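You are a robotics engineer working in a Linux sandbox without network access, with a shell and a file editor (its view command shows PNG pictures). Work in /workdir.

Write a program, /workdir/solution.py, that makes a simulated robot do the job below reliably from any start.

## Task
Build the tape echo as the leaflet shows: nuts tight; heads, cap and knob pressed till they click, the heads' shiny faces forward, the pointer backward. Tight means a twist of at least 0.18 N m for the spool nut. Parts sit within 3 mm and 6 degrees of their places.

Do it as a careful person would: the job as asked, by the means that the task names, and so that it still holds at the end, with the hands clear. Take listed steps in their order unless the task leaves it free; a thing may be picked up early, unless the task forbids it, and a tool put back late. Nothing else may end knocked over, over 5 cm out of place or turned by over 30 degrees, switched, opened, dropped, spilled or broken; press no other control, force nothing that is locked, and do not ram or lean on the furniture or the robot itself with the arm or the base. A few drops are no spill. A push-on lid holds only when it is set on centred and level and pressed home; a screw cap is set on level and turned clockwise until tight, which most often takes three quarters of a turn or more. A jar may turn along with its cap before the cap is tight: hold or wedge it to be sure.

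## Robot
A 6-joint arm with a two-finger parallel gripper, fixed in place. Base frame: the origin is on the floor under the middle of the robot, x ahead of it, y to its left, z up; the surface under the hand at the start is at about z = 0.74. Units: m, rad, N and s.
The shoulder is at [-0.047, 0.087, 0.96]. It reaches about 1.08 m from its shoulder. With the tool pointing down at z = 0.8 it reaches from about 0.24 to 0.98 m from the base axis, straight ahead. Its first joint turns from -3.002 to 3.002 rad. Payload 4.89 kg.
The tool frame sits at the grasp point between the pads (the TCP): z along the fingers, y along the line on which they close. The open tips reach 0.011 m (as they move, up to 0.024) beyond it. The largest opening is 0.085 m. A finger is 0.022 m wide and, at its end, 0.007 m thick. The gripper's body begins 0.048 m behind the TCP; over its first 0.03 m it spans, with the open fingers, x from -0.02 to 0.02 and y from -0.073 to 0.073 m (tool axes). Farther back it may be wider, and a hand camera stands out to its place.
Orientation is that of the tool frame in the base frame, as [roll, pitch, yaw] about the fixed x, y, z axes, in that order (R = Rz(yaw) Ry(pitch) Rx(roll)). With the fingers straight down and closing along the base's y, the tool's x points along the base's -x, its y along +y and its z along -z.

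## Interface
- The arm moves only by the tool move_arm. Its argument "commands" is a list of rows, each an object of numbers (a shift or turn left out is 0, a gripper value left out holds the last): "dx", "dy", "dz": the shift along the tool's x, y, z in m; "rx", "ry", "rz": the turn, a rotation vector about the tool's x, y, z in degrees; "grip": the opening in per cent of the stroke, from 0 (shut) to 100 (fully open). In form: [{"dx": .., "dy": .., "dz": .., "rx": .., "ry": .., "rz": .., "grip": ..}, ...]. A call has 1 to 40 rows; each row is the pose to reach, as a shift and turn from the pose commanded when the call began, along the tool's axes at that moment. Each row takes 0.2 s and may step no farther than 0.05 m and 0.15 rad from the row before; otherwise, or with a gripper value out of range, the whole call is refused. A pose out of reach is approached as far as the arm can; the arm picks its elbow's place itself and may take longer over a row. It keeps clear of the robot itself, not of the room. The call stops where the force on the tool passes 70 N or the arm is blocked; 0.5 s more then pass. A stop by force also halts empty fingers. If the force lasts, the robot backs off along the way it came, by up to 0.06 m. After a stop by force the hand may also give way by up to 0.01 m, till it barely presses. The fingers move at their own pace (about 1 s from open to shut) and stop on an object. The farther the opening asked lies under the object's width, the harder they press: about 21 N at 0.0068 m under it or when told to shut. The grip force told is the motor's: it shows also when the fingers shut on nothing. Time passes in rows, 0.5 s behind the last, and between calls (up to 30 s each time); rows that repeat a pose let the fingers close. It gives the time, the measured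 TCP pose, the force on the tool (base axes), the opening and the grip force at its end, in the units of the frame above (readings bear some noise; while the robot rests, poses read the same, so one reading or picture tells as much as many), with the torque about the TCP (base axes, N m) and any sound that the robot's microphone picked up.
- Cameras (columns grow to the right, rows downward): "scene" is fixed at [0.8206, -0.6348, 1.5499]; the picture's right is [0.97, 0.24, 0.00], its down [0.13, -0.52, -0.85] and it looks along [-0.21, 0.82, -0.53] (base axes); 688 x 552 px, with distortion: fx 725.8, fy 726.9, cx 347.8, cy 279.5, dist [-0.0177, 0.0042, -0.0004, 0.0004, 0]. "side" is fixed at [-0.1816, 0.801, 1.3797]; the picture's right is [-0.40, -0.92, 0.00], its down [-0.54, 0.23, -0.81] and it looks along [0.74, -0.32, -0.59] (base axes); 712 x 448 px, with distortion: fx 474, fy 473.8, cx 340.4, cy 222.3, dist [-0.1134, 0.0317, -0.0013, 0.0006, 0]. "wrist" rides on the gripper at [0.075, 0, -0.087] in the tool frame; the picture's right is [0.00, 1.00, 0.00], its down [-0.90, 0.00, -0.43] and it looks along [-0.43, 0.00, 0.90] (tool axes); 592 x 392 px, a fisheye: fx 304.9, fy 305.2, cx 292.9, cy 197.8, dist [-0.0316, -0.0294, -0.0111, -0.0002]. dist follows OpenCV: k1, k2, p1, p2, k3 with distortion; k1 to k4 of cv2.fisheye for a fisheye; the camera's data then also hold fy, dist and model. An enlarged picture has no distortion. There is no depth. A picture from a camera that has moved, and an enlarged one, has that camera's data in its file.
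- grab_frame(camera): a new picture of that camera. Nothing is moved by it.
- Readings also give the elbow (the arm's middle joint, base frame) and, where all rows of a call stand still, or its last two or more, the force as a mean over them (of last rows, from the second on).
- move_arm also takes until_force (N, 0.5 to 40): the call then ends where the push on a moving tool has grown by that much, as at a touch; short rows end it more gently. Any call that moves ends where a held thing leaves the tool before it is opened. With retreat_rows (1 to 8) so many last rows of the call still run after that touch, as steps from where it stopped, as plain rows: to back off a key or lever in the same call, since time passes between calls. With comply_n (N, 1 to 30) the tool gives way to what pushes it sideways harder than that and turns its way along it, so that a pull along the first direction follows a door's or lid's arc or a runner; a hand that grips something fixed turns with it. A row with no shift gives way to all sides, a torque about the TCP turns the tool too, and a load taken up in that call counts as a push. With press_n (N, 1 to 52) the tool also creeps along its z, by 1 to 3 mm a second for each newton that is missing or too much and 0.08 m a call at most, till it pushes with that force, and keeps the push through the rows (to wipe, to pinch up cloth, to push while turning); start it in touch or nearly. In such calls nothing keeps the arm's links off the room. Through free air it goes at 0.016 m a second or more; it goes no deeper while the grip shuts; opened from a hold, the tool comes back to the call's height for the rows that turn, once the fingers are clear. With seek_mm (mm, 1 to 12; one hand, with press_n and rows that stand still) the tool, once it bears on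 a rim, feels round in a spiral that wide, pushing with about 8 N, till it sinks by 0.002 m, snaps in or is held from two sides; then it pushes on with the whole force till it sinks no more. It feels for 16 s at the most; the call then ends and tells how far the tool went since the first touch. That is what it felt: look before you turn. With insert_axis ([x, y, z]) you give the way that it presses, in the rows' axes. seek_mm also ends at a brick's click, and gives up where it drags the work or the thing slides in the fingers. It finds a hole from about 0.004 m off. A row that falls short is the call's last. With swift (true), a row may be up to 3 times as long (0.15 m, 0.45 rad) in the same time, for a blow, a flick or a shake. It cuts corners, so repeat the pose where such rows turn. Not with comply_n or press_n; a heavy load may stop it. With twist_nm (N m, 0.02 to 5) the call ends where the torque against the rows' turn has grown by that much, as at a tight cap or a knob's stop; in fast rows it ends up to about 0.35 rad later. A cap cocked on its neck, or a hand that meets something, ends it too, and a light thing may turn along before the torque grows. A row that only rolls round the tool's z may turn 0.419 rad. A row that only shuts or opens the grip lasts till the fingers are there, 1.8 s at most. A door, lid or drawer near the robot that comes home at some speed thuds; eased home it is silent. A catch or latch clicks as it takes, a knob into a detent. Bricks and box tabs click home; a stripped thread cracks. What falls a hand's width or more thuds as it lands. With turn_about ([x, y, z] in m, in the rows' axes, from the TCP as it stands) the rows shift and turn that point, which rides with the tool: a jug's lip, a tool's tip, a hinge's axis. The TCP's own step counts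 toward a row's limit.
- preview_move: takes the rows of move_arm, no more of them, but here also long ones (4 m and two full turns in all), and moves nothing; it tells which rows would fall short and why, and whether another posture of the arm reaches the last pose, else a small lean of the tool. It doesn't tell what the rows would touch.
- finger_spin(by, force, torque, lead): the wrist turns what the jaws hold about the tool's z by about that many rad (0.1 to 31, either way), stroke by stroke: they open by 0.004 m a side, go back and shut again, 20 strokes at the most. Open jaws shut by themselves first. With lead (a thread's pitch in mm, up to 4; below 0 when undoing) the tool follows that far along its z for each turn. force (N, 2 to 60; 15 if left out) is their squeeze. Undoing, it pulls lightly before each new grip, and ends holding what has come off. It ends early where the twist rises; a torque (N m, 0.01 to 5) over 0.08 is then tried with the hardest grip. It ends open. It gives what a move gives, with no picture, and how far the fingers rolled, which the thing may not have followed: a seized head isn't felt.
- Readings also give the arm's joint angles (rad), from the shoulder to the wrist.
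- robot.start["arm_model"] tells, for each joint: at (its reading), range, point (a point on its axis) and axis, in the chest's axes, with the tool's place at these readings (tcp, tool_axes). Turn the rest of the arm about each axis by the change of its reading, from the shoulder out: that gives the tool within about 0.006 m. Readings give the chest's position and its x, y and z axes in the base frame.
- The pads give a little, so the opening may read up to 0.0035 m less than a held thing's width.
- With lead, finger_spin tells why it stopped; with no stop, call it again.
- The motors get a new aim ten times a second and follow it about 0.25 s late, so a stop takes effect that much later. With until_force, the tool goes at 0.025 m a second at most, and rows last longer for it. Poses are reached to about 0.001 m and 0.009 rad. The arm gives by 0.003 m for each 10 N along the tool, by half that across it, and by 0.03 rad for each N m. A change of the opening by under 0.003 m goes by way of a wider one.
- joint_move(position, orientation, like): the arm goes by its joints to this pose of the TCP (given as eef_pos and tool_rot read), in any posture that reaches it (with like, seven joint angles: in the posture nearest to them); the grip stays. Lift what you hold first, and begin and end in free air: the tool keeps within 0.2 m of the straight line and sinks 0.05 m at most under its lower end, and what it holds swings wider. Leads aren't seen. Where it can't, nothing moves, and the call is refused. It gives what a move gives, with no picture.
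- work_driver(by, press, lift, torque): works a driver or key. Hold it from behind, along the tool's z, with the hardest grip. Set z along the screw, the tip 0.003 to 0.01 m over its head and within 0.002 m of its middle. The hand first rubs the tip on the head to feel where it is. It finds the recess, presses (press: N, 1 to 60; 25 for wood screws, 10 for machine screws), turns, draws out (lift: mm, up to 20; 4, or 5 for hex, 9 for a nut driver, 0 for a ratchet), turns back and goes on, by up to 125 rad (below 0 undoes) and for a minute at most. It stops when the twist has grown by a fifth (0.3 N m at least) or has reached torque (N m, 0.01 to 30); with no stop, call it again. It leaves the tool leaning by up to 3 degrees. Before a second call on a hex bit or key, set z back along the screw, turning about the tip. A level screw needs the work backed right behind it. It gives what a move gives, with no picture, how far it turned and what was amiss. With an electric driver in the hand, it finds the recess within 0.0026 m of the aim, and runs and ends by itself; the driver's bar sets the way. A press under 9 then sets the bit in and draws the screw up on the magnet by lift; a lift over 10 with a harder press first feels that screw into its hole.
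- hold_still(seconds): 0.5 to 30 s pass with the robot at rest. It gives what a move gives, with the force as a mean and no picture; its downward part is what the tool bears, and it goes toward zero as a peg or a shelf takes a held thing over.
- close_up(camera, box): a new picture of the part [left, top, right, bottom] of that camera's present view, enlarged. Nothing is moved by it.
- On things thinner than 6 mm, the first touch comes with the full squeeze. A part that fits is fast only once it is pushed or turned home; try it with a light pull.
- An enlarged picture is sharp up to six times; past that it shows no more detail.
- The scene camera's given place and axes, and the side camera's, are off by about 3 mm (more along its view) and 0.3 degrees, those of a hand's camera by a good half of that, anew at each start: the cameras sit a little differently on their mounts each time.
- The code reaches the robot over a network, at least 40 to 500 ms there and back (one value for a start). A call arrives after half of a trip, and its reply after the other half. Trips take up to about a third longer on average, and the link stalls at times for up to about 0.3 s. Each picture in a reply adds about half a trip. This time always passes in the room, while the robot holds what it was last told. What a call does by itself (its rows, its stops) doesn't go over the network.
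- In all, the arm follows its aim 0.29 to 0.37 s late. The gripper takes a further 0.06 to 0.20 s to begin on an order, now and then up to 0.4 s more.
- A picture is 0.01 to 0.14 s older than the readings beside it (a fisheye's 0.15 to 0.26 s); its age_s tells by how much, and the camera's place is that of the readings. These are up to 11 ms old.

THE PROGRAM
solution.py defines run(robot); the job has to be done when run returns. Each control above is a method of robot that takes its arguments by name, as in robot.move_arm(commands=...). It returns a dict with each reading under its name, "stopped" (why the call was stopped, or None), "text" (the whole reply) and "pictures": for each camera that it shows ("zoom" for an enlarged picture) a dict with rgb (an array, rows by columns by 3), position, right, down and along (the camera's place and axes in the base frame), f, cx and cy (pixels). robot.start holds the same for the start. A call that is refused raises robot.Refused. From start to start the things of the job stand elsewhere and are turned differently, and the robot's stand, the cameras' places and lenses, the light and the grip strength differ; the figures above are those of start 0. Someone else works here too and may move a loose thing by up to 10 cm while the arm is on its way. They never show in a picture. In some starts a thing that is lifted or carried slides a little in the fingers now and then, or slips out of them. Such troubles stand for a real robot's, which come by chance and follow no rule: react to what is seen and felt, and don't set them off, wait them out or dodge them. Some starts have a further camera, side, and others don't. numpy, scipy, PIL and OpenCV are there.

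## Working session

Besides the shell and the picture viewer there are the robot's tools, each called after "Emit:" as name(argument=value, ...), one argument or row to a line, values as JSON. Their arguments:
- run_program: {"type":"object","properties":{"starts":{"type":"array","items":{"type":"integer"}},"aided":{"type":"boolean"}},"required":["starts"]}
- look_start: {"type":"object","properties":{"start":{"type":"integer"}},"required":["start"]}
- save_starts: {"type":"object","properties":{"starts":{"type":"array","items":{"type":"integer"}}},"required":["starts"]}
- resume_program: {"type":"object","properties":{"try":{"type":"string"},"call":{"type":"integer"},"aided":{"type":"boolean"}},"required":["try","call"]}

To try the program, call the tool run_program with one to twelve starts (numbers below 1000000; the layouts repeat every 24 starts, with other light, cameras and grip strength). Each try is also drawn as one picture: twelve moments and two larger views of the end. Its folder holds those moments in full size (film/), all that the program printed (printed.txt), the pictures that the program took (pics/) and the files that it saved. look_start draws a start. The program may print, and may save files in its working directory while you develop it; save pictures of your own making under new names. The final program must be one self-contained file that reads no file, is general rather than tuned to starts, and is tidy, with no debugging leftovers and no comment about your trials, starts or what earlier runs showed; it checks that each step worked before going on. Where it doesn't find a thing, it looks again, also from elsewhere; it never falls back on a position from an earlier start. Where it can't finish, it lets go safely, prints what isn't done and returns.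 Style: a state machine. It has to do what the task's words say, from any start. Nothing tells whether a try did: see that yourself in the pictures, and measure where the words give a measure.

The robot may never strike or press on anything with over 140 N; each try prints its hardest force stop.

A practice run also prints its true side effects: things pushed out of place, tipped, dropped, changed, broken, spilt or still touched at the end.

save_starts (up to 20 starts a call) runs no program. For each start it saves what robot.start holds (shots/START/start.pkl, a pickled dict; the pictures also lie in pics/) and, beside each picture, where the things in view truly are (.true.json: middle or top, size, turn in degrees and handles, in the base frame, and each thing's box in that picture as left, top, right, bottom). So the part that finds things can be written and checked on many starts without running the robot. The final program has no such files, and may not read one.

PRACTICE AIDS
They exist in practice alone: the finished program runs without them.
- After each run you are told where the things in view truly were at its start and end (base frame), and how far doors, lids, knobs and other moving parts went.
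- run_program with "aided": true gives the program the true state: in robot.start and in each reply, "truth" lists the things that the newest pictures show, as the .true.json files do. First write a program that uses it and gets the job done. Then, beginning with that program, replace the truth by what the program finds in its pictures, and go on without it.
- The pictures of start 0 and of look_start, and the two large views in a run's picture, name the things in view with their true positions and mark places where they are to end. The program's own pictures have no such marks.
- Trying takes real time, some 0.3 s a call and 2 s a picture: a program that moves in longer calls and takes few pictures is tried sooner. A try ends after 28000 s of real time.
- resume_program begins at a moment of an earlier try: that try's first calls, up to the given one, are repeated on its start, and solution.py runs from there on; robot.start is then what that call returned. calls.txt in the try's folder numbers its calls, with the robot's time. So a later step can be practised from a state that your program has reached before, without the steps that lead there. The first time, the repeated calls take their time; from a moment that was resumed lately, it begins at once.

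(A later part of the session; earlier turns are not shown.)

```bash
cd /workdir && cat src/00_head.py src/10_shapes.py src/20_vision.py
```

```text
"""Builds the tape echo as its leaflet shows.

Everything is found with the cameras by fitting measured shapes to the edges in the pictures. A state
machine then takes each part through look, pick, (set upright,) place, fit and check.
Lengths are in metres, except in the shape tables, which are in millimetres.
"""
import functools
import itertools

import cv2
import numpy as np
from numpy.lib.stride_tricks import sliding_window_view
from scipy import ndimage, sparse
from scipy.spatial.transform import Rotation

MM = 0.001
DEG = np.pi / 180
UP = np.array([0.0, 0.0, 1.0])


# ---------------------------------------------------------------- geometry

def dot(a, b):
    return np.einsum("...i,...i->...", a, b)


def norm(v):
    return np.sqrt(dot(v, v))


def unit(v):
    return v / np.maximum(norm(v), 1e-12)[..., None]


def turn(vector):
    """Rotation matrix of a rotation vector (or of many)."""
    vector = np.asarray(vector, float)
    return Rotation.from_rotvec(vector.reshape(-1, 3)).as_matrix().reshape(vector.shape + (3,))


def turn_of(matrix):
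    return Rotation.from_matrix(matrix.reshape(-1, 3, 3)).as_rotvec().reshape(matrix.shape[:-1])


def spin(angle):
    return turn(np.asarray(angle, float)[..., None] * UP)


def swing(a, b):
    """The shortest rotation that takes direction a to direction b."""
    axis = np.cross(a, b) + [1e-12, 0, 0]
    return turn(unit(axis) * np.arctan2(norm(axis), dot(a, b))[..., None])


def wrap(angle):
    return (angle + np.pi) % (2 * np.pi) - np.pi


def heading(v):
    return np.arctan2(v[..., 1], v[..., 0])


class Pose:
    """A rigid placement: position p and rotation matrix R."""

    def __init__(self, p=(0, 0, 0), R=None):
        self.p = np.array(p, float)
        self.R = np.eye(3) if R is None else np.array(R, float)

    def __matmul__(self, other):
        return Pose(self.p + self.R @ other.p, self.R @ other.R)

    def __call__(self, points):
        return self.p + np.asarray(points, float) @ self.R.T

    def local(self, points):
        return (np.asarray(points, float) - self.p) @ self.R

    def inverse(self):
        return Pose(-self.p @ self.R, self.R.T)

    def moved(self, shift):
        return Pose(self.p + shift, self.R)

    def tilt(self):
        return np.arccos(np.clip(self.R[2, 2], -1, 1))


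# ---------------------------------------------------------------- shapes

class Shape:
    """A body made of upright cylinders and boxes, with further lines drawn on it (all in mm).

    cylinders: (radius, bottom, top[, x, y]); boxes: (lowest corner, highest corner); lines: chains of points.
    """

    def __init__(self, cylinders=(), boxes=(), lines=(), step=1.5, edged=True):
        self.cylinders = np.array([(*c, 0, 0)[:5] for c in cylinders], float).reshape(-1, 5) * MM
        self.boxes = np.array(boxes, float).reshape(-1, 2, 3) * MM
        self.step = step * MM
        circles = []
        segments = [np.array(pair, float) * MM for line in lines for pair in zip(line, line[1:])]
        if edged:
            circles = [(r, z, x, y) for r, z0, z1, x, y in self.cylinders for z in (z0, z1)]
            for box in self.boxes:
                corners = np.array(list(itertools.product(*box.T)))
                segments += [corners[[i, i | k]] for i in range(8) for k in (1, 2, 4) if not i & k]
        points, tangents = [np.zeros((0, 3))], [np.zeros((0, 3))]
        for r, z, x, y in circles:
            a = np.linspace(0, 2 * np.pi, max(12, int(2 * np.pi * r / self.step)), endpoint=False)
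            points.append(np.c_[x + r * np.cos(a), y + r * np.sin(a), 0 * a + z])
            tangents.append(np.c_[-np.sin(a), np.cos(a), 0 * a])
        for a, b in segments:
            t = self._shares(norm(b - a))
            points.append(a + t[:, None] * (b - a))
            tangents.append(np.tile(unit(b - a), (len(t), 1)))
        self.points, self.tangents = np.vstack(points), np.vstack(tangents)
        flanks = [(r, z0 + t * (z1 - z0), x, y, s) for r, z0, z1, x, y in self.cylinders if edged
                  for t in self._shares(z1 - z0) for s in (-1, 1)]
        self.flanks = np.array(flanks).reshape(-1, 5)
        corners = np.vstack([self.points, *self.boxes, *([(x - r, y - r, z0), (x + r, y + r, z1)]
                                                         for r, z0, z1, x, y in self.cylinders)])
        self.bounds = corners.min(0), corners.max(0)
        self.middle = (self.bounds[0] + self.bounds[1]) / 2
        self.radius = norm((self.points if len(self.points) else corners) - self.middle).max()

    def _shares(self, length):
        n = max(1, int(round(length / self.step)))
        return (np.arange(n) + 0.5) / n

    def blocks(self, points, eye, slack=0.15 * MM):
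        """Tells which points the body hides from the eye (both in the body's frame)."""
        way = eye - points + 1e-12
        (px, py, pz), (wx, wy, wz) = (np.moveaxis(v, -1, 0).copy() for v in (points, way))
        hidden = np.zeros(wx.shape, bool)

        def between(low, high, start, run):
            t0, t1 = (low + slack - start) / run, (high - slack - start) / run
            return np.minimum(t0, t1), np.maximum(t0, t1)

        def crossed(*spans):
            enters, leaves = zip(*spans)
            return functools.reduce(np.maximum, enters, 0) < functools.reduce(np.minimum, leaves, 1)

        for r, z0, z1, x, y in self.cylinders:
            a, b = wx * wx + wy * wy, (px - x) * wx + (py - y) * wy
            root = np.sqrt(np.maximum(b * b - a * ((px - x) ** 2 + (py - y) ** 2 - (r - slack) ** 2), 0))
            hidden |= crossed(((-b - root) / a, (root - b) / a), between(z0, z1, pz, wz))
        for low, high in self.boxes:
            hidden |= crossed(*map(between, low, high, (px, py, pz), (wx, wy, wz)))
        return hidden

    def outline(self, eye):
        """Edge points, their directions and their visibility from eyes (..., 3) in the body's frame."""
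        eye = eye[..., None, :]
        r, z, x, y, side = self.flanks.T
        away = eye[..., :2] - np.c_[x, y]
        a = heading(away) + side * np.arccos(np.minimum(r / norm(away), 1))
        flank = np.stack([x + r * np.cos(a), y + r * np.sin(a), 0 * a + z], -1)
        points = np.concatenate([np.broadcast_to(self.points, eye.shape[:-2] + self.points.shape), flank], -2)
        tangents = np.vstack([self.tangents, np.tile(UP, (len(r), 1))])
        end_on = np.abs(dot(unit(eye - points), tangents)) > 0.95
        return points, tangents, ~self.blocks(points, eye) & ~end_on

    def distance(self, points):
        """Signed distance of points (in the body's frame) from the body."""
        best = np.full(points.shape[:-1], np.inf)
        gaps = [np.abs(points - (low + high) / 2) - (high - low) / 2 for low, high in self.boxes]
        gaps += [np.stack([norm(points[..., :2] - (x, y)) - r,
                           np.abs(points[..., 2] - (z0 + z1) / 2) - (z1 - z0) / 2], -1)
                 for r, z0, z1, x, y in self.cylinders]
        for gap in gaps:
            best = np.minimum(best, norm(np.maximum(gap, 0)) + np.minimum(gap.max(-1), 0))
        return best

    def normals(self, points):
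        probes = points[:, None] + 1e-5 * np.eye(3)
        return unit(self.distance(probes) - self.distance(points)[:, None])

    def skin(self):
        """Points spread over the body's surface."""
        axes = [np.arange(low - self.step / 3, high + self.step, self.step) for low, high in zip(*self.bounds)]
        points = np.stack(np.meshgrid(*axes), -1).reshape(-1, 3)
        points = points[np.abs(self.distance(points)) < self.step / 2]
        return points - self.normals(points) * self.distance(points)[:, None]


def rectangle(x, y, width, depth, z=0):
    return [(x + i * width / 2, y + k * depth / 2, z) for i, k in ((-1, -1), (1, -1), (1, 1), (-1, 1), (-1, -1))]


def circle(radius, z, x=0, y=0):
    return [(x + radius * np.cos(a), y + radius * np.sin(a), z) for a in np.linspace(0, 2 * np.pi, 17)]


# ---------------------------------------------------------------- pictures and fitting

class View:
    """An enlarged (distortion-free) picture with its camera.

    `mount` corrects the camera's given place, `white` is the colour that the deck's plate has in it.
    """

    def __init__(self, picture, mount=Pose(), white=np.zeros(3)):
        axes = np.array([picture["right"], picture["down"], picture["along"]], float).T
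        self.given = Pose(picture["position"], Rotation.from_matrix(axes).as_matrix())
        self.camera = self.given @ mount
        self.f = float(picture["f"])
        self.centre = np.array([picture["cx"], picture["cy"]]) - 0.5
        self.rgb = cv2.GaussianBlur(np.asarray(picture["rgb"], np.float32), (0, 0), 0.9)
        self.tone = np.log(self.rgb + 20)
        self.size = np.array(self.rgb.shape[1::-1])
        self.white, self.screens = white, []

    def project(self, points):
        q = self.camera.local(points)
        return self.centre + self.f * q[..., :2] / np.maximum(q[..., 2:], 1e-3)

    def rays(self, pixels):
        q = (pixels - self.centre) / self.f
        return unit(np.concatenate([q, np.ones_like(q[..., :1])], -1)) @ self.camera.R.T

    def on_level(self, pixels, z):
        rays = self.rays(pixels)
        return self.camera.p + rays * (z - self.camera.p[2]) / np.minimum(rays[..., 2:], -1e-3)

    def scale(self, point):
        """Pixels for a metre at a point."""
        return self.f / max(self.camera.local(point)[2], 0.01)

    def rim(self, points):
        """How far out in the picture points lie: 0 in its middle, 1 at its border."""
        return np.abs(2 * self.project(points) / self.size - 1).max(-1)

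    def shows(self, points, margin=3):
        """Tells which points lie in the picture with none of the known bodies in front of them."""
        pixels = self.project(points)
        clear = ((pixels > margin) & (pixels < self.size - 1 - margin)).all(-1)
        for shape, pose in self.screens:
            clear &= ~shape.blocks(pose.local(points), pose.local(self.camera.p))
        return clear

    def sample(self, image, pixels):
        flat = pixels.reshape(-1, pixels.shape[-2], 2).astype(np.float32)
        values = cv2.remap(image, flat, None, cv2.INTER_LINEAR, borderMode=cv2.BORDER_REPLICATE)
        return values.reshape(pixels.shape[:-1] + image.shape[2:])

    def colours(self, points):
        """Lightness, redness and blueness at the points, as logarithms and against the plate's colour."""
        red, green, blue = np.moveaxis(np.log(self.sample(self.rgb, self.project(points)) + 8), -1, 0)
        return np.stack([(red + green + blue) / 3, red - green, blue - green], -1) - self.white

    def edges(self, shape, pose, reach):
        """Looks for the shape's edges within `reach` of where the pose puts them.

        Gives the edge points, the normals of the planes through the eye and the edges found, the
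        points' distances from these planes and a trust in each from 0 to 1.
        """
        points, tangents, seen = shape.outline(pose.local(self.camera.p))
        points, tangents = pose(points[seen]), tangents[seen] @ pose.R.T
        seen = self.shows(points)
        points, tangents = points[seen], tangents[seen]
        if not len(points):
            return points, points, np.zeros(0), np.zeros(0)
        pixels = self.project(points)
        along = unit(self.project(points + 1e-4 * tangents) - pixels)
        across = along[:, ::-1] * (-1, 1)
        span = max(1.5, reach * self.scale(points.mean(0)))
        stride = max(0.5, min(1.0, span / 12))
        lag = int(round(1.25 / stride))
        steps = stride * np.arange(-int(span / stride) - lag - 1, int(span / stride) + lag + 2)
        line = pixels[:, None] + across[:, None] * steps[:, None]
        wide = np.clip(0.25 * shape.step * self.scale(points.mean(0)), 1, 3)
        strips = np.array([self.sample(self.tone, line + k * wide * along[:, None]) for k in (-1, 0, 1)])
        jumps = strips[:, :, 2 * lag:] - strips[:, :, :-2 * lag]
        jump = np.maximum(norm(jumps.mean(0)) - 0.5 * norm(jumps[0] - jumps[2]), 0)
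        before, here, after = jump[:, :-2], jump[:, 1:-1], jump[:, 2:]
        steps = steps[lag + 1:-lag - 1]
        trust = here ** 2 / (here ** 2 + 0.07 ** 2) * ((here >= before) & (here > after))
        merit = trust * here ** 0.25 * np.exp(-0.8 * (steps / span) ** 2)
        k = np.arange(len(points)), merit.argmax(1)
        fine = 0.5 * (before[k] - after[k]) / np.minimum(before[k] - 2 * here[k] + after[k], -1e-6)
        found = pixels + across * (steps[k[1]] + stride * np.clip(fine, -1, 1))[:, None]
        normals = unit(np.cross(self.rays(found), self.rays(found + along)))
        return points, normals, dot(normals, points - self.camera.p), trust[k]


def fit(shape, pose, views, reaches, stiff=np.zeros(6), frame=np.eye(3), contacts=None):
    """Moves the pose until the shape's edges lie on those in the views.

    `stiff` holds the pose near its start: three shifts and three turns along the axes of `frame`, each as
    a number of edge points that pull it back. `contacts` gives for a pose the points that must touch
    something, with the normals and the gaps there.
    """
    start, lever = pose, shape.radius
    for reach in reaches:
        found = [view.edges(shape, pose, reach) for view in views]
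        count = sum(len(edges[0]) for edges in found)
        if count < 8:
            break
        if contacts:
            points, normals, gaps = contacts(pose)
            found.append((points, normals, gaps, np.full(len(gaps), 0.1 * count * reach / MM)))
        points, normals, misses, trust = map(np.concatenate, zip(*found))
        slopes = np.c_[normals @ frame, np.cross(points - pose.p, normals) @ frame / lever]
        drift = np.r_[(pose.p - start.p) @ frame, turn_of(pose.R @ start.R.T) @ frame * lever]
        step, weights = np.zeros(6), trust.copy()
        for width in (0.7, 0.45, 0.3):
            weights[:count] = (trust / (1 + ((misses + slopes @ step) / (width * reach)) ** 2) ** 2)[:count]
            normal = slopes.T * weights @ slopes + np.diag(stiff + 0.05)
            step = -np.linalg.solve(normal, slopes.T @ (weights * misses) + stiff * drift)
        pose = Pose(pose.p + frame @ step[:3], turn(frame @ step[3:] / lever) @ pose.R)
    return pose


def support(shape, pose, views, slack):
    """The share of the shape's visible edges that the views show, and these edges' length in a view."""
    _, _, misses, trust = map(np.concatenate, zip(*(v.edges(shape, pose, 1.5 * slack) for v in views)))
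    share = (trust * np.exp(-0.5 * (misses / slack) ** 2)).sum() / (len(trust) + 5)
    return float(share), len(trust) * shape.step / len(views)


def calibrate(shape, pose, mount, views, reaches):
    """Fits a level body's place and the camera's true place on its mount to views from several sides."""
    lever = 0.2
    doubt = np.r_[np.full(4, 1e-3), np.full(3, 0.1), np.full(3, 0.8)]
    for reach in reaches:
        found = []
        for view in views:
            view.camera = view.given @ mount
            points, normals, misses, trust = view.edges(shape, pose, reach)
            axes = view.given.R
            found.append((np.c_[normals, np.cross(points - pose.p, normals)[:, 2] / lever, -normals @ axes,
                                np.cross(normals, points - view.camera.p) @ axes / lever], misses, trust))
        slopes, misses, trust = map(np.concatenate, zip(*found))
        drift = np.r_[np.zeros(4), mount.p, turn_of(mount.R) * lever]
        step = np.zeros(10)
        for width in (0.7, 0.45, 0.3):
            weights = trust / (1 + ((misses + slopes @ step) / (width * reach)) ** 2) ** 2
            step = -np.linalg.solve(slopes.T * weights @ slopes + np.diag(doubt),
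                                    slopes.T @ (weights * misses) + doubt * drift)
        pose = Pose(pose.p + step[:3], spin(step[3] / lever) @ pose.R)
        mount = Pose(mount.p + step[4:7], turn(step[7:] / lever) @ mount.R)
    for view in views:
        view.camera = view.given @ mount
    return pose, mount
```

```bash
cd /workdir && cat src/30_bench.py src/40_parts.py
```

```text
# ---------------------------------------------------------------- the work place
# All in mm in the deck's frame: origin in the middle of its top plate, x to the right, y backward, z up.

TABLE_Z, BOARD_Z = -62, -50
PLATE_HEIGHT = 0.74 - TABLE_Z * MM
HEAD_X = (-48, -18, 12)
GUIDE_POSTS = ((-98, -64), (-112, -12), (112, -12))
CAPSTAN, PINCH_POST, SPINDLES, SHAFT = (66, -22), (66, -47), ((-78, 46), (78, 46)), (0, 50)

DECK_MARKS = Shape(lines=[rectangle(0, 0, 264, 174)] + [rectangle(x, -50, 22, 26) for x in HEAD_X], step=3)
POSTS = Shape([(3, 0, 26, *at) for at in (*GUIDE_POSTS, CAPSTAN)] + [(3, 0, 31, *PINCH_POST), (3, 0, 12, *SHAFT)]
              + [(5.6, 0, 3.7, *at) for at in (*GUIDE_POSTS, CAPSTAN, PINCH_POST)]
              + [(17, 0, 5, *at) for at in SPINDLES] + [(4, 0, 32, *at) for at in SPINDLES]
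              + [(3, 0, 13.5, x, -50) for x in (-71, 35)]
              + [(1.75, 0, 8.3, x, y) for x in HEAD_X for y in (-55, -45)], step=3)
BENCH = Shape(boxes=[((-135, -90, -120), (135, 90, 0)), ((-370, -105, -120), (370, 105, BOARD_Z)),
                     ((-600, -370, -120), (600, 225, TABLE_Z))], edged=False)
LEVELS = [Shape(boxes=[box / MM], edged=False) for box in BENCH.boxes]
ROOM = Shape([(25, TABLE_Z, 1200, x, 170) for x in (-590, 590)],
             [((-1500, 225, -100), (1500, 500, 1200)), ((-1200, -300, -100), (-610, 225, 1200))], edged=False)
LEAFLET = Shape(boxes=[((-212, 0, 0), (212, 120, 310))], edged=False)
LEAFLET_FOOT = Pose(np.array([0, 119, TABLE_Z]) * MM, turn([-12 * DEG, 0, 0]))


def find_deck(view):
    """The deck's pose by its row of red, yellow and green squares, or None."""
    red, green, blue = np.moveaxis(view.tone, -1, 0)
    spots = []
    for mask in (red - green > 0.5, (green - blue > 0.5) & (np.abs(red - green - 0.15) < 0.25),
                 (green - red > 0.2) & (green - blue > 0.1)):
        _, _, stats, middles = cv2.connectedComponentsWithStats(mask.astype(np.uint8))
        spots.append(view.on_level(middles[1:][stats[1:, cv2.CC_STAT_AREA] > 10], PLATE_HEIGHT))
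    best, deck = 0.3, None
    for left, right in itertools.product(spots[0], spots[2]):
        middle = (left + right) / 2
        if abs(norm(right - left) - 60 * MM) < 12 * MM and (norm(spots[1] - middle) < 10 * MM).any():
            R = spin(heading(right - left))
            pose = fit(DECK_MARKS, Pose(middle - R @ [HEAD_X[1] * MM, -50 * MM, 0], R), [view],
                       np.array([12, 10, 8, 6, 4, 3, 2, 2]) * MM, np.array([0, 0, 1, 1e3, 1e3, 0]))
            score, _ = support(DECK_MARKS, pose, [view], 1.2 * MM)
            if score > best:
                best, deck = score, Pose(pose.p, spin(heading(pose.R[:, 0])))
    return deck


def floor_under(deck, points):
    """The height of the table, the board or the deck's plate under points."""
    local = deck.local(points)
    level = np.full(local.shape[:-1], TABLE_Z * MM)
    for low, high in BENCH.boxes[1::-1]:
        level[((local[..., :2] > low[:2]) & (local[..., :2] < high[:2])).all(-1)] = high[2]
    return deck.p[2] + level


def on_bench(deck, points, margin):
    """Tells which points lie over the table and clear of the leaflet."""
    x, y, _ = deck.local(points).T / MM
    free = LEAFLET.distance((deck @ LEAFLET_FOOT).local(points)) > margin
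    return free & (np.abs(x) < 600) & (y > -365) & (y < 227)


# ---------------------------------------------------------------- the parts

# Colours as the lowest and the highest (lightness, redness, blueness); see View.colours.
RED = (-2.0, 0.4, -0.25), (0.5, 1.3, 0.25)
YELLOW = (-1.5, -0.02, -1.5), (0.5, 0.25, -0.5)
GREEN = (-2.0, -0.8, -0.55), (0.2, -0.33, -0.08)
BLUE = (-1.6, -0.6, 0.28), (0.5, -0.12, 0.7)
BRASS = (-1.9, -0.12, -0.8), (0.7, 0.28, -0.22)
WHITE = (-0.55, -0.08, -0.1), (0.8, 0.12, 0.2)
METAL = (-1.0, -0.08, -0.06), (0.8, 0.1, 0.2)
DARK_INK = (-2.5, -0.08, -0.7), (-0.8, 0.2, 0.25)
PALE_INK = (-1.0, -0.12, -0.15), (0.8, 0.2, 0.2)
BLACK = (-2.5, -0.08, -0.15), (-0.85, 0.15, 0.25)
MIRROR = (-1.3, -0.12, -0.15), (0.8, 0.15, 0.22)
ANY = (-9, -9, -9), (9, 9, 9)

LETTER_E = [[(-4.5, -5.5), (4.4, -5.5), (4.4, -3.6), (-2.2, -3.6), (-2.2, -0.95), (3.7, -0.95), (3.7, 0.95),
             (-2.2, 0.95), (-2.2, 3.6), (4.4, 3.6), (4.4, 5.5), (-4.5, 5.5)]]
LETTER_P = [[(-4.65, -5.5), (-2.35, -5.5), (-2.35, -1.6), (1.6, -1.6), (3.7, -0.6), (4.6, 2), (3.7, 4.6),
             (1.6, 5.5), (-4.65, 5.5)], [(-2.35, 0.25), (1.2, 0.25), (2.3, 2), (1.2, 3.65), (-2.35, 3.65)]]
LETTER_R = [[(-4.5, -5.15), (-2.3, -5.15), (-2.3, -1.2), (0.2, -1.2), (2.4, -5.15), (4.9, -5.15), (2.3, -0.7),
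             (4.2, 0.8), (4.2, 3.4), (1.8, 5.15), (-4.5, 5.15)],
            [(-2.3, 0.5), (1.1, 0.5), (2.1, 2), (1.1, 3.45), (-2.3, 3.45)]]
TURNED, FLIPPED = np.diag([-1.0, -1, 1]), np.diag([1.0, -1, -1])


def likeness(colours, span):
    """How well colours lie within a span (..., 2, 3), from 0 to 1."""
    excess = np.maximum(np.maximum(span[..., 0, :] - colours, colours - span[..., 1, :]), 0) / (0.3, 0.1, 0.12)
    return np.exp(-dot(excess, excess))


class Kind:
    """A sort of part: its shape (from the middle of its underside), its paint and its symmetry.

    `patches` are (colour, outline) on its flat faces, later ones over earlier ones. A `round_` kind looks
    the same at any turn about its axis; `same` is a half turn that leaves it as it was, and `twin` one
    that changes only its paint.
    """

    def __init__(self, name, colour, cylinders=(), boxes=(), patches=(), lines=(), round_=True, same=None,
                 twin=None, step=1.5):
        self.name, self.round, self.twin = name, round_, twin
        self.same = np.array([np.eye(3)] + ([] if same is None else [same]))
        self.shape = Shape(cylinders, boxes, [outline for _, outline in patches] + list(lines), step)
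        self.palette = list(dict.fromkeys([colour] + [paint for paint, _ in patches]))
        skin = self.shape.skin()
        self.hull = np.vstack([skin, self.shape.points])
        marks = [Shape(lines=[outline], step=0.5).points for _, outline in patches]
        marks = [np.stack(np.meshgrid(*(np.arange(low, high + 1e-6, 0.6 * step * MM) for low, high
                                        in zip(mark.min(0), mark.max(0)))), -1).reshape(-1, 3) for mark in marks]
        skin = np.vstack([skin[norm(skin[:, None] - self.shape.points).min(1) > 0.9 * step * MM], *marks])
        paint, keep = np.zeros(len(skin), int), np.ones(len(skin), bool)
        for patch, outline in patches:
            outline = np.array(outline)
            axis = np.ptp(outline, axis=0).argmin()
            flat = np.delete(outline, axis, 1).astype(np.float32)
            for i in np.flatnonzero(np.abs(skin[:, axis] / MM - outline[0, axis]) < 1):
                depth = cv2.pointPolygonTest(flat, tuple(np.delete(skin[i], axis) / MM), True)
                paint[i] = self.palette.index(patch) if depth > 0 else paint[i]
                keep[i] &= abs(depth) > 0.5 and (depth < 0 or patch is not ANY)
        self.skin, self.paint = skin[keep], paint[keep]
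        self.normals, self.palette = self.shape.normals(self.skin), np.array(self.palette)
        turns = spin(np.arange(0, 360, 10) * DEG)
        size = np.ptp(self.shape.bounds, axis=0)
        sides = swing(np.vstack([np.eye(3), -np.eye(3)])[np.tile(size < 3 * size.min(), 2)], UP)
        self.rests = self._distinct(turns @ sides[:, None])
        tilts = turn(np.array([0, 18, 34])[:, None, None] * DEG * turns[::3, :, 0])
        self.leanings = self._distinct(tilts[:, :, None] @ turns[::1 if same is not None else 2])

    def _distinct(self, rotations):
        kept = rotations.reshape(-1, 3, 3)[:1]
        for R in rotations.reshape(-1, 3, 3):
            if self.angle(kept, R).min() > 4 * DEG:
                kept = np.concatenate([kept, [R]])
        return kept

    def slant(self, a, b):
        """The least angle between the axes in two ways of standing (of `a` there may be many)."""
        return np.arccos(np.clip(dot((a[..., None, :, :] @ self.same)[..., 2], b[:, 2]).max(-1), -1, 1))

    def angle(self, a, b):
        """The least angle between two ways of standing (of `a` there may be many)."""
        cosine = ((a[..., None, :, :] @ self.same * b).sum((-1, -2)).max(-1) - 1) / 2
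        return self.slant(a, b) if self.round else np.arccos(np.clip(cosine, -1, 1))

    def faces(self, eye, stride=1):
        """Tells which points of the skin face the eyes (..., 3) in the part's frame."""
        eye, skin = eye[..., None, :], self.skin[::stride]
        return (dot(unit(eye - skin), self.normals[::stride]) > 0.3) & ~self.shape.blocks(skin, eye)


def bore(radius, height):
    return [(ANY, circle(radius, 0)), (ANY, circle(radius, height))]


def head(name, colour, ink, letter):
    plate = [(x, -11.3, z) for x, z, _ in rectangle(0, 15.25, 12, 8.5)]
    strokes = [(paint, [(x, y, 21) for x, y in line + line[:1]]) for paint, line in zip((ink, colour), letter)]
    return Kind(name, colour, boxes=[((-8.95, -11, 0), (8.95, 11, 20.5))], round_=False, twin=Pose(R=TURNED),
                patches=[(MIRROR, plate), *strokes, *((ANY, circle(2.1, 0, 0, y)) for y in (-5, 5))],
                lines=[rectangle(0, 0, 17.9, 22, 9.8)])


def spool(name, colour, core):
    return Kind(name, colour, [(29, 0, 1.8), (core, 1.8, 11.2), (29, 11.2, 13)], patches=bore(4.4, 13),
                same=FLIPPED, step=2.5)


ERASE = head("erase head", RED, PALE_INK, LETTER_E)
RECORD = head("record head", YELLOW, DARK_INK, LETTER_R)
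PLAY = head("play head", GREEN, PALE_INK, LETTER_P)
COVER = Kind("head cover", BLACK, round_=False, same=TURNED, step=3,
             boxes=[((-45.5, -17, 20), (45.5, 17, 28))]
             + [((x, -17, 0), (x + 2, 17, 20)) for x in (-45.5, 43.5)]
             + [((x, -10, 0), (x + 15, 10, 3.3)) for x in (-60.5, 45.5)],
             patches=[(MIRROR, rectangle(0, 0, 74, 6, 28.2))]
             + [(ANY, circle(3.75, z, x)) for x in (-53, 53) for z in (0, 3.3)])
ROLLER = Kind("guide roller", WHITE, [(11, 0, 3), (9, 3, 14), (11, 14, 17)], patches=bore(3.4, 17), same=FLIPPED)
SLEEVE = Kind("capstan sleeve", BRASS, [(8, 0, 18)], patches=bore(3.4, 18), same=FLIPPED)
PINCH = Kind("pinch roller", BLACK, [(15.5, 0, 16)], same=FLIPPED,
             patches=[(METAL, circle(7, z)) for z in (0, 16)] + bore(3.4, 16))
CAP = Kind("roller cap", MIRROR, [(9, 0, 11.6)], patches=[(ANY, circle(3.3, 0))])
FULL_SPOOL, EMPTY_SPOOL = spool("full spool", RED, 25), spool("empty spool", BLUE, 10)
NUT = Kind("spool nut", METAL, [(7, 0, 3), (13, 3, 12)], patches=bore(3.3, 12))
KNOB = Kind("speed knob", BLACK, [(14, 0, 3), (11.8, 3, 17.5)], round_=False,
            patches=[(WHITE, rectangle(0, 6.65, 1.8, 11.7, 18)), (ANY, circle(3.3, 0))])


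class Seat:
    """Where a part belongs, in mm in the deck's frame; at the height `entry` it meets the top of its post."""

    def __init__(self, kind, place, height, entry, clicks=False, screws=False):
        self.kind, self.clicks, self.screws = kind, clicks, screws
        self.place, self.entry = Pose(np.array([*place, height]) * MM), (entry - height) * MM
        self.name = f"{kind.name} at {place[0]}, {place[1]} mm on the deck"
        self.turns = (spin(np.arange(0, 360 if kind.round else 1, 10) * DEG)[:, None] @ kind.same).reshape(-1, 3, 3)


# The leaflet's steps, in their order.
SEATS = [*(Seat(kind, (x, -50), 0, 8.3, clicks=True) for kind, x in zip((ERASE, RECORD, PLAY), HEAD_X)),
         Seat(COVER, (-18, -50), 0, 13.5),
         *(Seat(ROLLER, place, 3.7, 26) for place in GUIDE_POSTS),
         Seat(SLEEVE, CAPSTAN, 3.7, 26),
         Seat(PINCH, PINCH_POST, 3.7, 31),
         Seat(CAP, PINCH_POST, 22.5, 31, clicks=True),
         *(Seat(kind, place, 5, 32) for kind, place in zip((FULL_SPOOL, EMPTY_SPOOL), SPINDLES)),
         *(Seat(NUT, place, 18.5, 32, screws=True) for place in SPINDLES),
         Seat(KNOB, SHAFT, 3.7, 12, clicks=True)]
```

```bash
cd /workdir && cat src/45_search.py src/50_arm.py
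```

```text
# ---------------------------------------------------------------- finding parts in pictures

REACHES = np.array([2.2, 1.5, 1.0, 0.7]) * MM
LEVEL, FREE = np.array([0, 0, 20, 200, 200, 0]), np.full(6, 0.3)
BELIEVED = 0.33


class Part:
    """A part in some pose, weighed against views.

    `score` is the share of its edges and colours that they bear out; `weight`, which also grows with
    the length of these edges, decides between rival accounts of the same spot.
    """

    def __init__(self, kind, pose, views=()):
        self.kind, self.pose, self.score, self.weight = kind, pose, 0.0, 0.0
        if views:
            skin, matches, facing = pose(kind.skin), [], 0
            for view in views:
                seen = kind.faces(pose.local(view.camera.p))
                matches.extend(likeness(view.colours(skin), kind.palette[kind.paint])[seen & view.shows(skin)])
                facing += seen.sum()
            distance = np.mean([norm(view.camera.p - pose.p) for view in views])
            share, length = support(kind.shape, pose, views, 0.2 * MM + 0.0015 * distance)
            self.score = share * np.sum(matches) / np.sqrt((len(matches) + 1) * (facing + 1))
            self.weight = self.score * length ** 0.25 * (1 if kind.slant(pose.R, np.eye(3)) < 2 * DEG else 0.93)

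    def middle(self):
        return self.pose(self.kind.shape.middle)

    def covers(self, points, margin):
        return self.kind.shape.distance(self.pose.local(points)).min() < margin

    def overlaps(self, other):
        apart = norm(self.middle() - other.middle())
        return apart < self.kind.shape.radius + other.kind.shape.radius and (
            apart < 12 * MM or any(a.covers(b.pose(b.kind.hull), -2.5 * MM) for a, b in ((self, other), (other, self))))


def spots(view, deck, on_deck):
    """Places on the bench where the picture has edges in all directions, each as (strength, point)."""
    scale = view.scale(view.on_level(view.size / 2, deck.p[2] + BOARD_Z * MM))
    shrink = min(1.0, 1 / (MM * scale))
    tone = cv2.resize(view.tone, None, fx=shrink, fy=shrink, interpolation=cv2.INTER_AREA)
    dy, dx = np.gradient(cv2.GaussianBlur(tone, (0, 0), 0.7), axis=(0, 1))
    energy = dot(dx, dx) + dot(dy, dy) + 0.06 ** 2
    xx, xy, yy = (cv2.GaussianBlur(dot(a, b) / energy, (0, 0), 9) for a, b in ((dx, dx), (dx, dy), (dy, dy)))
    strength = (xx + yy) / 2 - np.hypot((xx - yy) / 2, xy)
    rows, columns = np.nonzero((strength == ndimage.maximum_filter(strength, 11)) & (strength > 0.045))
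    pixels = (np.c_[columns, rows] + 0.5) / shrink
    points = view.on_level(pixels, deck.p[2] + (BOARD_Z + 4) * MM)
    high = view.on_level(pixels, deck.p[2] + 10 * MM)
    over_deck = floor_under(deck, high) > deck.p[2] - MM
    points[over_deck] = high[over_deck]
    good = on_bench(deck, points, 8 * MM) & view.shows(points, 8) & (on_deck | ~over_deck)
    return list(zip((strength[rows, columns] * (1 - view.rim(points) ** 2 / 2))[good], points[good]))


def match(kind, view, point, rotations):
    """Slides the kind's outline and colours over the picture round a point, for each of the rotations.

    Gives for each rotation its best weight and where the part's middle then seems to be.
    """
    cell, body, shift = kind.shape.radius / 14, 15, 13
    way = point - view.camera.p
    frame = swing(view.camera.R[:, 2], unit(way)) @ view.camera.R
    axes = frame[:, :2]
    size = 2 * (body + shift) + 1
    ticks = (np.arange(2 * size) + 0.5 - size) * cell / 2
    grid = point + np.stack(np.meshgrid(ticks, ticks), -1) @ axes.T
    tone, colours = (cv2.resize(image.astype(np.float32), (size, size), interpolation=cv2.INTER_AREA)
                     for image in (view.sample(view.tone, view.project(grid)), view.colours(grid)))
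    dy, dx = np.gradient(cv2.GaussianBlur(tone, (0, 0), 0.6), axis=(0, 1))
    slopes = np.array([norm(dy * np.cos(a) - dx * np.sin(a)) for a in np.arange(8) * np.pi / 8])
    slopes = np.maximum(slopes - np.roll(slopes, 4, 0), 0)
    maps = np.concatenate([slopes / (slopes + 0.05), likeness(colours, kind.palette[:, None, None])])
    maps = np.where(view.shows(grid[::2, ::2]), maps, 0.35).astype(np.float32)
    windows = sliding_window_view(maps, (2 * shift + 1,) * 2, (1, 2)).reshape(-1, (2 * shift + 1) ** 2)

    eyes = kind.shape.middle - way @ rotations
    turned = rotations.swapaxes(1, 2) @ frame

    def slide(points, layers, seen):
        x, y, z = np.moveaxis((points - kind.shape.middle) @ turned, -1, 0)
        columns, rows = np.clip(np.rint([x, y] / (cell + cell * z / norm(way))).astype(int) + body, 0, 2 * body)
        cells = (layers * (2 * body + 1) + rows) * (2 * body + 1) + columns
        template = sparse.csr_matrix((np.ones(seen.sum(), np.float32), (np.nonzero(seen)[0], cells[seen])),
                                     (len(rotations), len(windows)))
        return template @ windows / (seen.sum(1)[:, None] + 1)

    points, tangents, seen = kind.shape.outline(eyes)
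    scores = slide(points, np.rint(heading(tangents @ turned) * 8 / np.pi).astype(int) % 8, seen)
    scores *= slide(kind.skin[::3], 8 + kind.paint[::3], kind.faces(eyes, 3))
    rows, columns = np.divmod(scores.argmax(1), 2 * shift + 1)
    return (scores.max(1) * (seen.sum(1) * kind.shape.step) ** 0.25,
            point + (np.c_[columns, rows] - shift) * cell @ axes.T)


class Footing:
    """What bears a leaning part: the table and the board's edge, or the deck's plate with its posts."""

    def __init__(self, kind, deck, point):
        self.hull, self.deck = kind.hull, deck
        self.levels = LEVELS[:1] if point[2] > deck.p[2] else LEVELS[1:]

    def contacts(self, pose):
        hull = self.deck.local(pose(self.hull))
        points = [hull[[level.distance(hull).argmin()]] for level in self.levels]
        return (self.deck(np.vstack(points)),
                np.vstack([level.normals(point) for level, point in zip(self.levels, points)]) @ self.deck.R.T,
                np.hstack([level.distance(point) for level, point in zip(self.levels, points)]))

    def bears(self, pose, slack):
        return np.abs(self.contacts(pose)[2]).max() < slack


def standing(kind, R, eye, through, deck, leaning):
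    """The poses in which a part, turned by R and seen with its middle in one direction, rests on something."""
    hull = (kind.hull - kind.shape.middle) @ R.T
    low = hull[:, 2].min()
    feet, poses = hull[hull[:, 2] < low + 2.5 * MM], []
    for level in deck.p[2] + np.array([0, BOARD_Z, TABLE_Z]) * MM:
        middle = eye + (through - eye) * (level - low - eye[2]) / (through - eye)[2]
        pose = Pose(middle - R @ kind.shape.middle, R)
        borne = feet[np.abs(floor_under(deck, middle + feet) - level) < MM]
        if not len(borne) or not on_bench(deck, middle + hull[::5], -2 * MM).all():
            continue
        if leaning:
            astride = R[2, 2] > 0.999 and len(borne) < len(feet) and not poses
            fitting = astride or Footing(kind, deck, middle).bears(pose, 7 * MM)
        else:
            balanced = (borne @ np.transpose(circle(1, 0))).max(0).min() > -4 * MM
            fitting = balanced and BENCH.distance(deck.local(middle + hull)).min() > -5 * MM
        poses += [pose] if fitting else []
    return poses


def refit(kind, pose, views, deck, leaning):
    """Fits a kind from a rough pose to the views that show it best; gives the outcome and its twin."""
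    views = sorted(views, key=lambda view: view.rim(pose(kind.shape.middle)))[:5]
    seen = np.array([view.shows(pose(kind.hull[::20])).mean() for view in views])
    views = [view for view, share in zip(views, seen) if share > max(0.4, 0.8 * seen.max())][:3]
    if not views:
        return []
    reaches = np.r_[np.sqrt(kind.shape.radius * MM) * np.array([0.9, 0.6]), REACHES]
    if leaning:
        footing = Footing(kind, deck, pose(kind.shape.middle))
        pose = fit(kind.shape, pose, views, np.repeat(reaches, (1, 2, 3, 2, 1, 1)), FREE, contacts=footing.contacts)
        if not footing.bears(pose, 3 * MM):
            return []
    else:
        pose = fit(kind.shape, pose, views, reaches, LEVEL)
    return [Part(kind, pose, views)] + ([] if kind.twin is None else [Part(kind, pose @ kind.twin, views)])


def accounts(kind, views, point, deck, leaning):
    """Yields lists of fitted parts of a kind that may lie at a point in the first view, the likeliest first."""
    rotations = kind.leanings if leaning else kind.rests
    weights, middles = match(kind, views[0], point, rotations)
    weights *= np.where(rotations[:, 2, 2] > 0.999, 1, 0.85)
    least, left = max(0.15, 0.65 * weights.max()), 3 + leaning if kind.round else 5
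    for best in np.argsort(-weights)[:100]:
        poses = weights[best] > least and standing(kind, rotations[best], views[0].camera.p, middles[best], deck, leaning)
        if poses and left:
            left -= 1
            weights[kind.slant(rotations, rotations[best]) < (14 if leaning else 35) * DEG] = 0
            yield [part for pose in poses for part in refit(kind, pose, views, deck, leaning)]


def recognise(kinds, views, point, deck, enough):
    """Accounts of what lies at a point in the first view, the best first.

    Leaning poses are tried at the edges of the board and on the deck, unless another has `enough` of a score.
    """
    ticks = np.arange(-12, 13) * MM
    colours = views[0].colours(point + np.stack(np.meshgrid(ticks, ticks, 0), -1)[:, :, 0])
    kinds = [kind for kind in kinds if (likeness(colours, kind.palette[0]) > 0.7).mean() > 0.08]
    around = floor_under(deck, point + np.array(circle(50, 0)) * MM)
    flat = np.ptp(around) == 0 and around[0] < deck.p[2]
    found = []
    for leaning in (False, True):
        if leaning and (flat or any(part.score > enough for part in found)):
            break
        sources = [accounts(kind, views, point, deck, leaning) for kind in kinds]
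        firsts = [next(source, []) for source in sources]
        found += sum(firsts, [])
        least = 0.7 * max([0.2] + [part.weight for part in found])
        for source, first in zip(sources, firsts):
            if len(kinds) == 1 or any(part.weight > least for part in first):
                found += sum(source, [])
    return sorted(found, key=lambda part: -part.weight)


def find_parts(wanted, views, deck, known=(), on_deck=False):
    """The parts of the wanted kinds (a list with repeats) in the views, other than the known ones."""
    seeds = sorted(((strength, point, view) for view in views for strength, point in spots(view, deck, on_deck)),
                   key=lambda seed: -seed[0])
    found, chosen, tried = [], [], []
    for _, point, view in seeds:
        sure = [part for part in chosen if part.score > 0.5]
        if len(sure) == len(wanted):
            break
        ray = point + np.linspace(-0.03, 0.03, 13)[:, None] * unit(point - view.camera.p)
        if any(part.covers(ray, 2 * MM) for part in [*sure, *known]) or sum(norm(point - p) < 12 * MM for p in tried) > 1:
            continue
        tried.append(point)
        found += recognise(dict.fromkeys(wanted), [view] + [v for v in views if v is not view], point, deck, 0.55)
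        chosen, left = [], list(wanted)
        for part in sorted(found, key=lambda part: -part.weight):
            if part.score > BELIEVED and part.kind in left and not any(map(part.overlaps, [*chosen, *known])):
                chosen.append(part)
                left.remove(part.kind)
    return chosen


# ---------------------------------------------------------------- the arm and its hand

FULL_OPENING = 0.085
CAMERA = Pose([0.075, 0, -0.087], turn([0, -25.43 * DEG, 0]) @ spin(90 * DEG))
GIVE = np.array([0.15, 0.15, 0.3]) * MM

# The hand as balls (x, y, z, radius) in mm: the body from the TCP, a finger from its pad's face and tip.
BODY_BALLS = [(0, 0, -85, 40), (0, -35, -85, 22), (0, 35, -85, 22), (0, 0, -125, 45), (0, 0, -165, 45),
              (0, 0, -205, 50), (85, 0, -98, 25), (58, 0, -115, 16),
              *((-46, y, z, 20) for y in (-8, 8) for z in (-88, -110))]
FINGER_BALLS = [*((x, y, z, 1) for x in (-10, -3.5, 3.5, 10) for y in (1, 6.5) for z in (-1, -8)),
                *((x, 1, z, 1) for x in (-10, 10) for z in (-16, -26, -36)),
                *((x, 9, z, 6) for x in (-3, 3) for z in (-10, -19, -28)),
                *((x, y, z, 11) for x in (-8, 8) for y, z in ((11, -44), (21, -52)))]


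def tip_depth(gap):
    """How far the finger tips reach beyond the TCP at an opening."""
    return np.sqrt(0.0572 ** 2 - (gap / 2 - 0.0055) ** 2) - 0.0332


def hand_balls(gap, padding=0.0):
    """The hand's balls in the tool's frame; `padding` makes the fingers wider and thicker, not longer."""
    finger = np.array(FINGER_BALLS, float) * MM
    finger[:, 0] += padding * np.sign(finger[:, 0])
    finger[:, 1] += padding * (finger[:, 1] > 2 * MM)
    finger += [0, gap / 2, tip_depth(gap), 0]
    knuckle = np.array([0, gap / 2 + 0.025, tip_depth(gap) - 0.051, 0.012])
    lever = np.array([0, 0.061, -0.063 - 0.28 * gap, 0.014])
    finger = np.vstack([finger, [knuckle + share * (lever - knuckle) for share in (0.35, 0.7, 1)]])
    return np.vstack([finger, finger * (1, -1, 1, 1), np.array(BODY_BALLS) * MM + [0, 0, 0, padding]])


def finger_shape(gap):
    """What the fingers hide from the hand's camera."""
    y, z = gap / 2 / MM, tip_depth(gap) / MM
    blocks = [(11.6, -0.2, 16, -40, 0.8), (21, -3, 45, -90, -35)]
    return Shape(boxes=[((-x, min(s * (y + a), s * (y + b)), z + c), (x, max(s * (y + a), s * (y + b)), z + d))
                        for x, a, b, c, d in blocks for s in (-1, 1)], edged=False)


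def attitude(yaw, pitch):
    """Tool axes with the camera towards `yaw` and the fingers pitched away from the camera's side."""
    yaw, pitch = np.broadcast_arrays(yaw, pitch)
    return spin(yaw) @ turn(pitch[..., None] * [0, 1.0, 0]) @ np.diag([1.0, -1, -1])


def straight(start, end, step=0.04):
    """Poses on the straight way to the end, the end included."""
    twist = turn_of(start.R.T @ end.R)
    count = int(max(norm(end.p - start.p) / step, norm(twist) / 0.14)) + 1
    return [Pose(start.p + (end.p - start.p) * t, start.R @ turn(twist * t))
            for t in np.arange(1, count + 1) / count]


class Kinematics:
    """Closed-form kinematics of the arm (elbow up), with lengths taken from the robot's own model."""

    def __init__(self, start):
        model = start["arm_model"]
        chest = Pose(start["chest position"], np.transpose(start["chest axes"]))
        points, axes = chest(model["point"]), np.array(model["axis"]) @ chest.R.T
        self.base = points[0]
        self.upper = norm(np.cross(points[3] - points[1], axes[1]))
        self.fore = norm(np.cross(points[4] - points[3], axes[1]))
        self.offset = (points[5] - points[0]) @ axes[1]
        self.wrist = abs((points[6] - points[5]) @ axes[5])
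        self.hand = (chest(model["tcp"]) - points[5]) @ axes[6]
        self.limits = np.array(model["range"])[[0, 1, 3, 4, 5, 6]]

    def solve(self, p, R):
        """Joint angles (..., 6) for tool poses; NaN where a pose is out of reach."""
        x, z = R[..., 0], R[..., 2]
        w = p - self.hand * z - self.base
        with np.errstate(invalid="ignore", divide="ignore"):
            pan = heading(w) - np.arcsin(self.offset / norm(w[..., :2]))
            out = np.stack([np.cos(pan), np.sin(pan), 0 * pan], -1)
            lean = np.arctan2(dot(z, out), -z[..., 2])
            a = dot(w, out) - self.wrist * np.cos(lean)
            b = w[..., 2] - self.wrist * np.sin(lean)
            elbow = np.arccos((a * a + b * b - self.upper ** 2 - self.fore ** 2) / (2 * self.upper * self.fore))
            lift = np.arctan2(a, b) - np.arctan2(self.fore * np.sin(elbow), self.upper + self.fore * np.cos(elbow))
            back = -(out * np.cos(lean)[..., None] + UP * np.sin(lean)[..., None])
            sway = np.arccos(dot(z, np.cross(UP, out)))
            roll = np.arctan2(dot(np.cross(back, x), z), dot(back, x))
        return np.stack([pan, lift, elbow, lift + elbow + lean, sway, roll], -1)

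    def allows(self, q, bend=0.16):
        """Tells which joint angles keep off the joints' ends, the stretched elbow and the folded wrist."""
        return (((q > self.limits[:, 0] + 0.06) & (q < self.limits[:, 1] - 0.06)).all(-1) & (q[..., 2] > bend)
                & (q[..., 2] < 2.5) & (q[..., 3] < 3.0) & (np.abs(q[..., 4] - np.pi / 2) < 1.1))

    def chain(self, q):
        """Tool position, tool axes and points along the forearm and wrist for joint angles (..., 6)."""
        pan, lift, elbow, pitch, sway, roll = (q[..., i, None] for i in range(6))
        out = np.concatenate([np.cos(pan), np.sin(pan), 0 * pan], -1)
        side = np.cross(UP, out)
        lean = pitch - lift - elbow
        back = -(out * np.cos(lean) + UP * np.sin(lean))
        z = (out * np.sin(lean) - UP * np.cos(lean)) * np.sin(sway) + side * np.cos(sway)
        x = back * np.cos(roll) + np.cross(z, back) * np.sin(roll)
        forearm = self.fore * (out * np.sin(lift + elbow) + UP * np.cos(lift + elbow))
        first = self.base + self.upper * (out * np.sin(lift) + UP * np.cos(lift)) + forearm
        second = first + self.offset * side
        last = second - self.wrist * back
        links = [first - share * forearm for share in (0, 0.25, 0.5)] + [(first + second) / 2, second, last]
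        return last + self.hand * z, np.stack([x, np.cross(z, x), z], -1), np.stack(links, -2)

    def sweep(self, start, end):
        """Poses on the way by the joints to the end, the end included."""
        a, b = self.solve(start.p, start.R), self.solve(end.p, end.R)
        p, R, _ = self.chain(np.linspace(a, b, 201))
        effort = np.maximum(norm(np.diff(p, axis=0)) / 0.045, norm(turn_of(R[1:] @ R[:-1].swapaxes(1, 2))) / 0.14)
        effort = np.r_[0, np.cumsum(effort + 1e-9)]
        shares = np.interp(np.linspace(0, effort[-1], int(effort[-1]) + 2), effort, np.linspace(0, 1, 201))
        p, R, _ = self.chain(a + shares[1:, None] * (b - a))
        return [Pose(*pose) for pose in zip(p, R)]


class Arm:
    """The robot's controls, with moves given as tool poses in the base frame."""

    def __init__(self, robot):
        self.robot = robot
        self.kinematics = Kinematics(robot.start)
        self.lens = robot.start["pictures"]["wrist"]
        self.heard = ""
        self._read(robot.start)
        self.aim, self.opening = self.pose, FULL_OPENING

    def _read(self, reply):
        self.pose = Pose(reply["eef_pos"], Rotation.from_euler("xyz", reply["tool_rot"]).as_matrix())
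        self.force = np.array(reply.get("mean force", reply["ft_force"]), float)
        self.torque = np.array(reply["torque"], float)
        self.gap, self.squeeze, self.stopped = reply["finger_gap"], reply["gripper_force"], reply["stopped"]
        self.heard += str(reply.get("heard") or "")

    def joints(self):
        return self.kinematics.solve(self.aim.p, self.aim.R)

    def follow(self, poses, opening=None, **options):
        """Runs through the poses and tells whether nothing stopped the tool."""
        if opening is not None:
            self.opening = float(np.clip(opening, 0, FULL_OPENING))
        for first in range(0, len(poses), 40):
            rows, back = [], self.aim.inverse()
            for self.aim in poses[first:first + 40]:
                step = back @ self.aim
                values = [*step.p, *turn_of(step.R) / DEG, self.opening / FULL_OPENING * 100]
                rows.append(dict(zip(("dx", "dy", "dz", "rx", "ry", "rz", "grip"), map(float, values))))
            self._read(self.robot.move_arm(commands=rows, **options))
            loaded = norm(self.force) > 3
            unloaded = self.pose.moved(loaded * -self.pose.R @ (GIVE * (self.force @ self.pose.R)))
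            if norm(turn_of(self.aim.R.T @ self.pose.R)) > (0.05 if loaded else 0.012):
                self.aim = Pose(self.aim.p, self.pose.R)
            if self.stopped or "press_n" in options or norm(unloaded.p - self.aim.p) > 3 * MM:
                self.aim = Pose(unloaded.p, self.aim.R)
            if self.stopped:
                return False
        return True

    def move(self, goal, step=0.04, opening=None, **options):
        return self.follow(straight(self.aim, goal, step), opening, **options)

    def grip(self, opening):
        self.follow([self.aim], opening)

    def settle(self, goal, slack):
        """Corrects the tool's place until it lies within the slack (for each base axis) of the goal."""
        for _ in range(3):
            miss = goal.p - self.pose.p
            if (np.abs(miss) <= slack).all():
                break
            self.aim = goal.moved(-0.8 * miss)
            self.move(goal)

    def close_up(self, point, radius):
        """An enlarged picture from the hand's camera of what lies within a radius of a point."""
        middle = (self.pose @ CAMERA).local(point)
        rim = middle + radius * np.array([(1, 0, 0), (0, 1, 0), (-1, 0, 0), (0, -1, 0)]) @ swing(UP, unit(middle)).T
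        angle = np.arctan2(norm(rim[:, :2]), rim[:, 2])
        angle *= np.polyval([*self.lens["dist"][::-1], 1], angle ** 2)
        pixels = (self.lens["cx"], self.lens["cy"]) + self.lens["f"] * angle[:, None] * unit(rim[:, :2])
        size = np.array(self.lens["rgb"].shape[1::-1]) - 1
        low = np.clip(pixels.min(0), 0, size - 40)
        box = [int(value) for value in (*low, *np.clip(pixels.max(0), low + 40, size))]
        return self.robot.close_up(camera="wrist", box=box)["pictures"]["zoom"]
```

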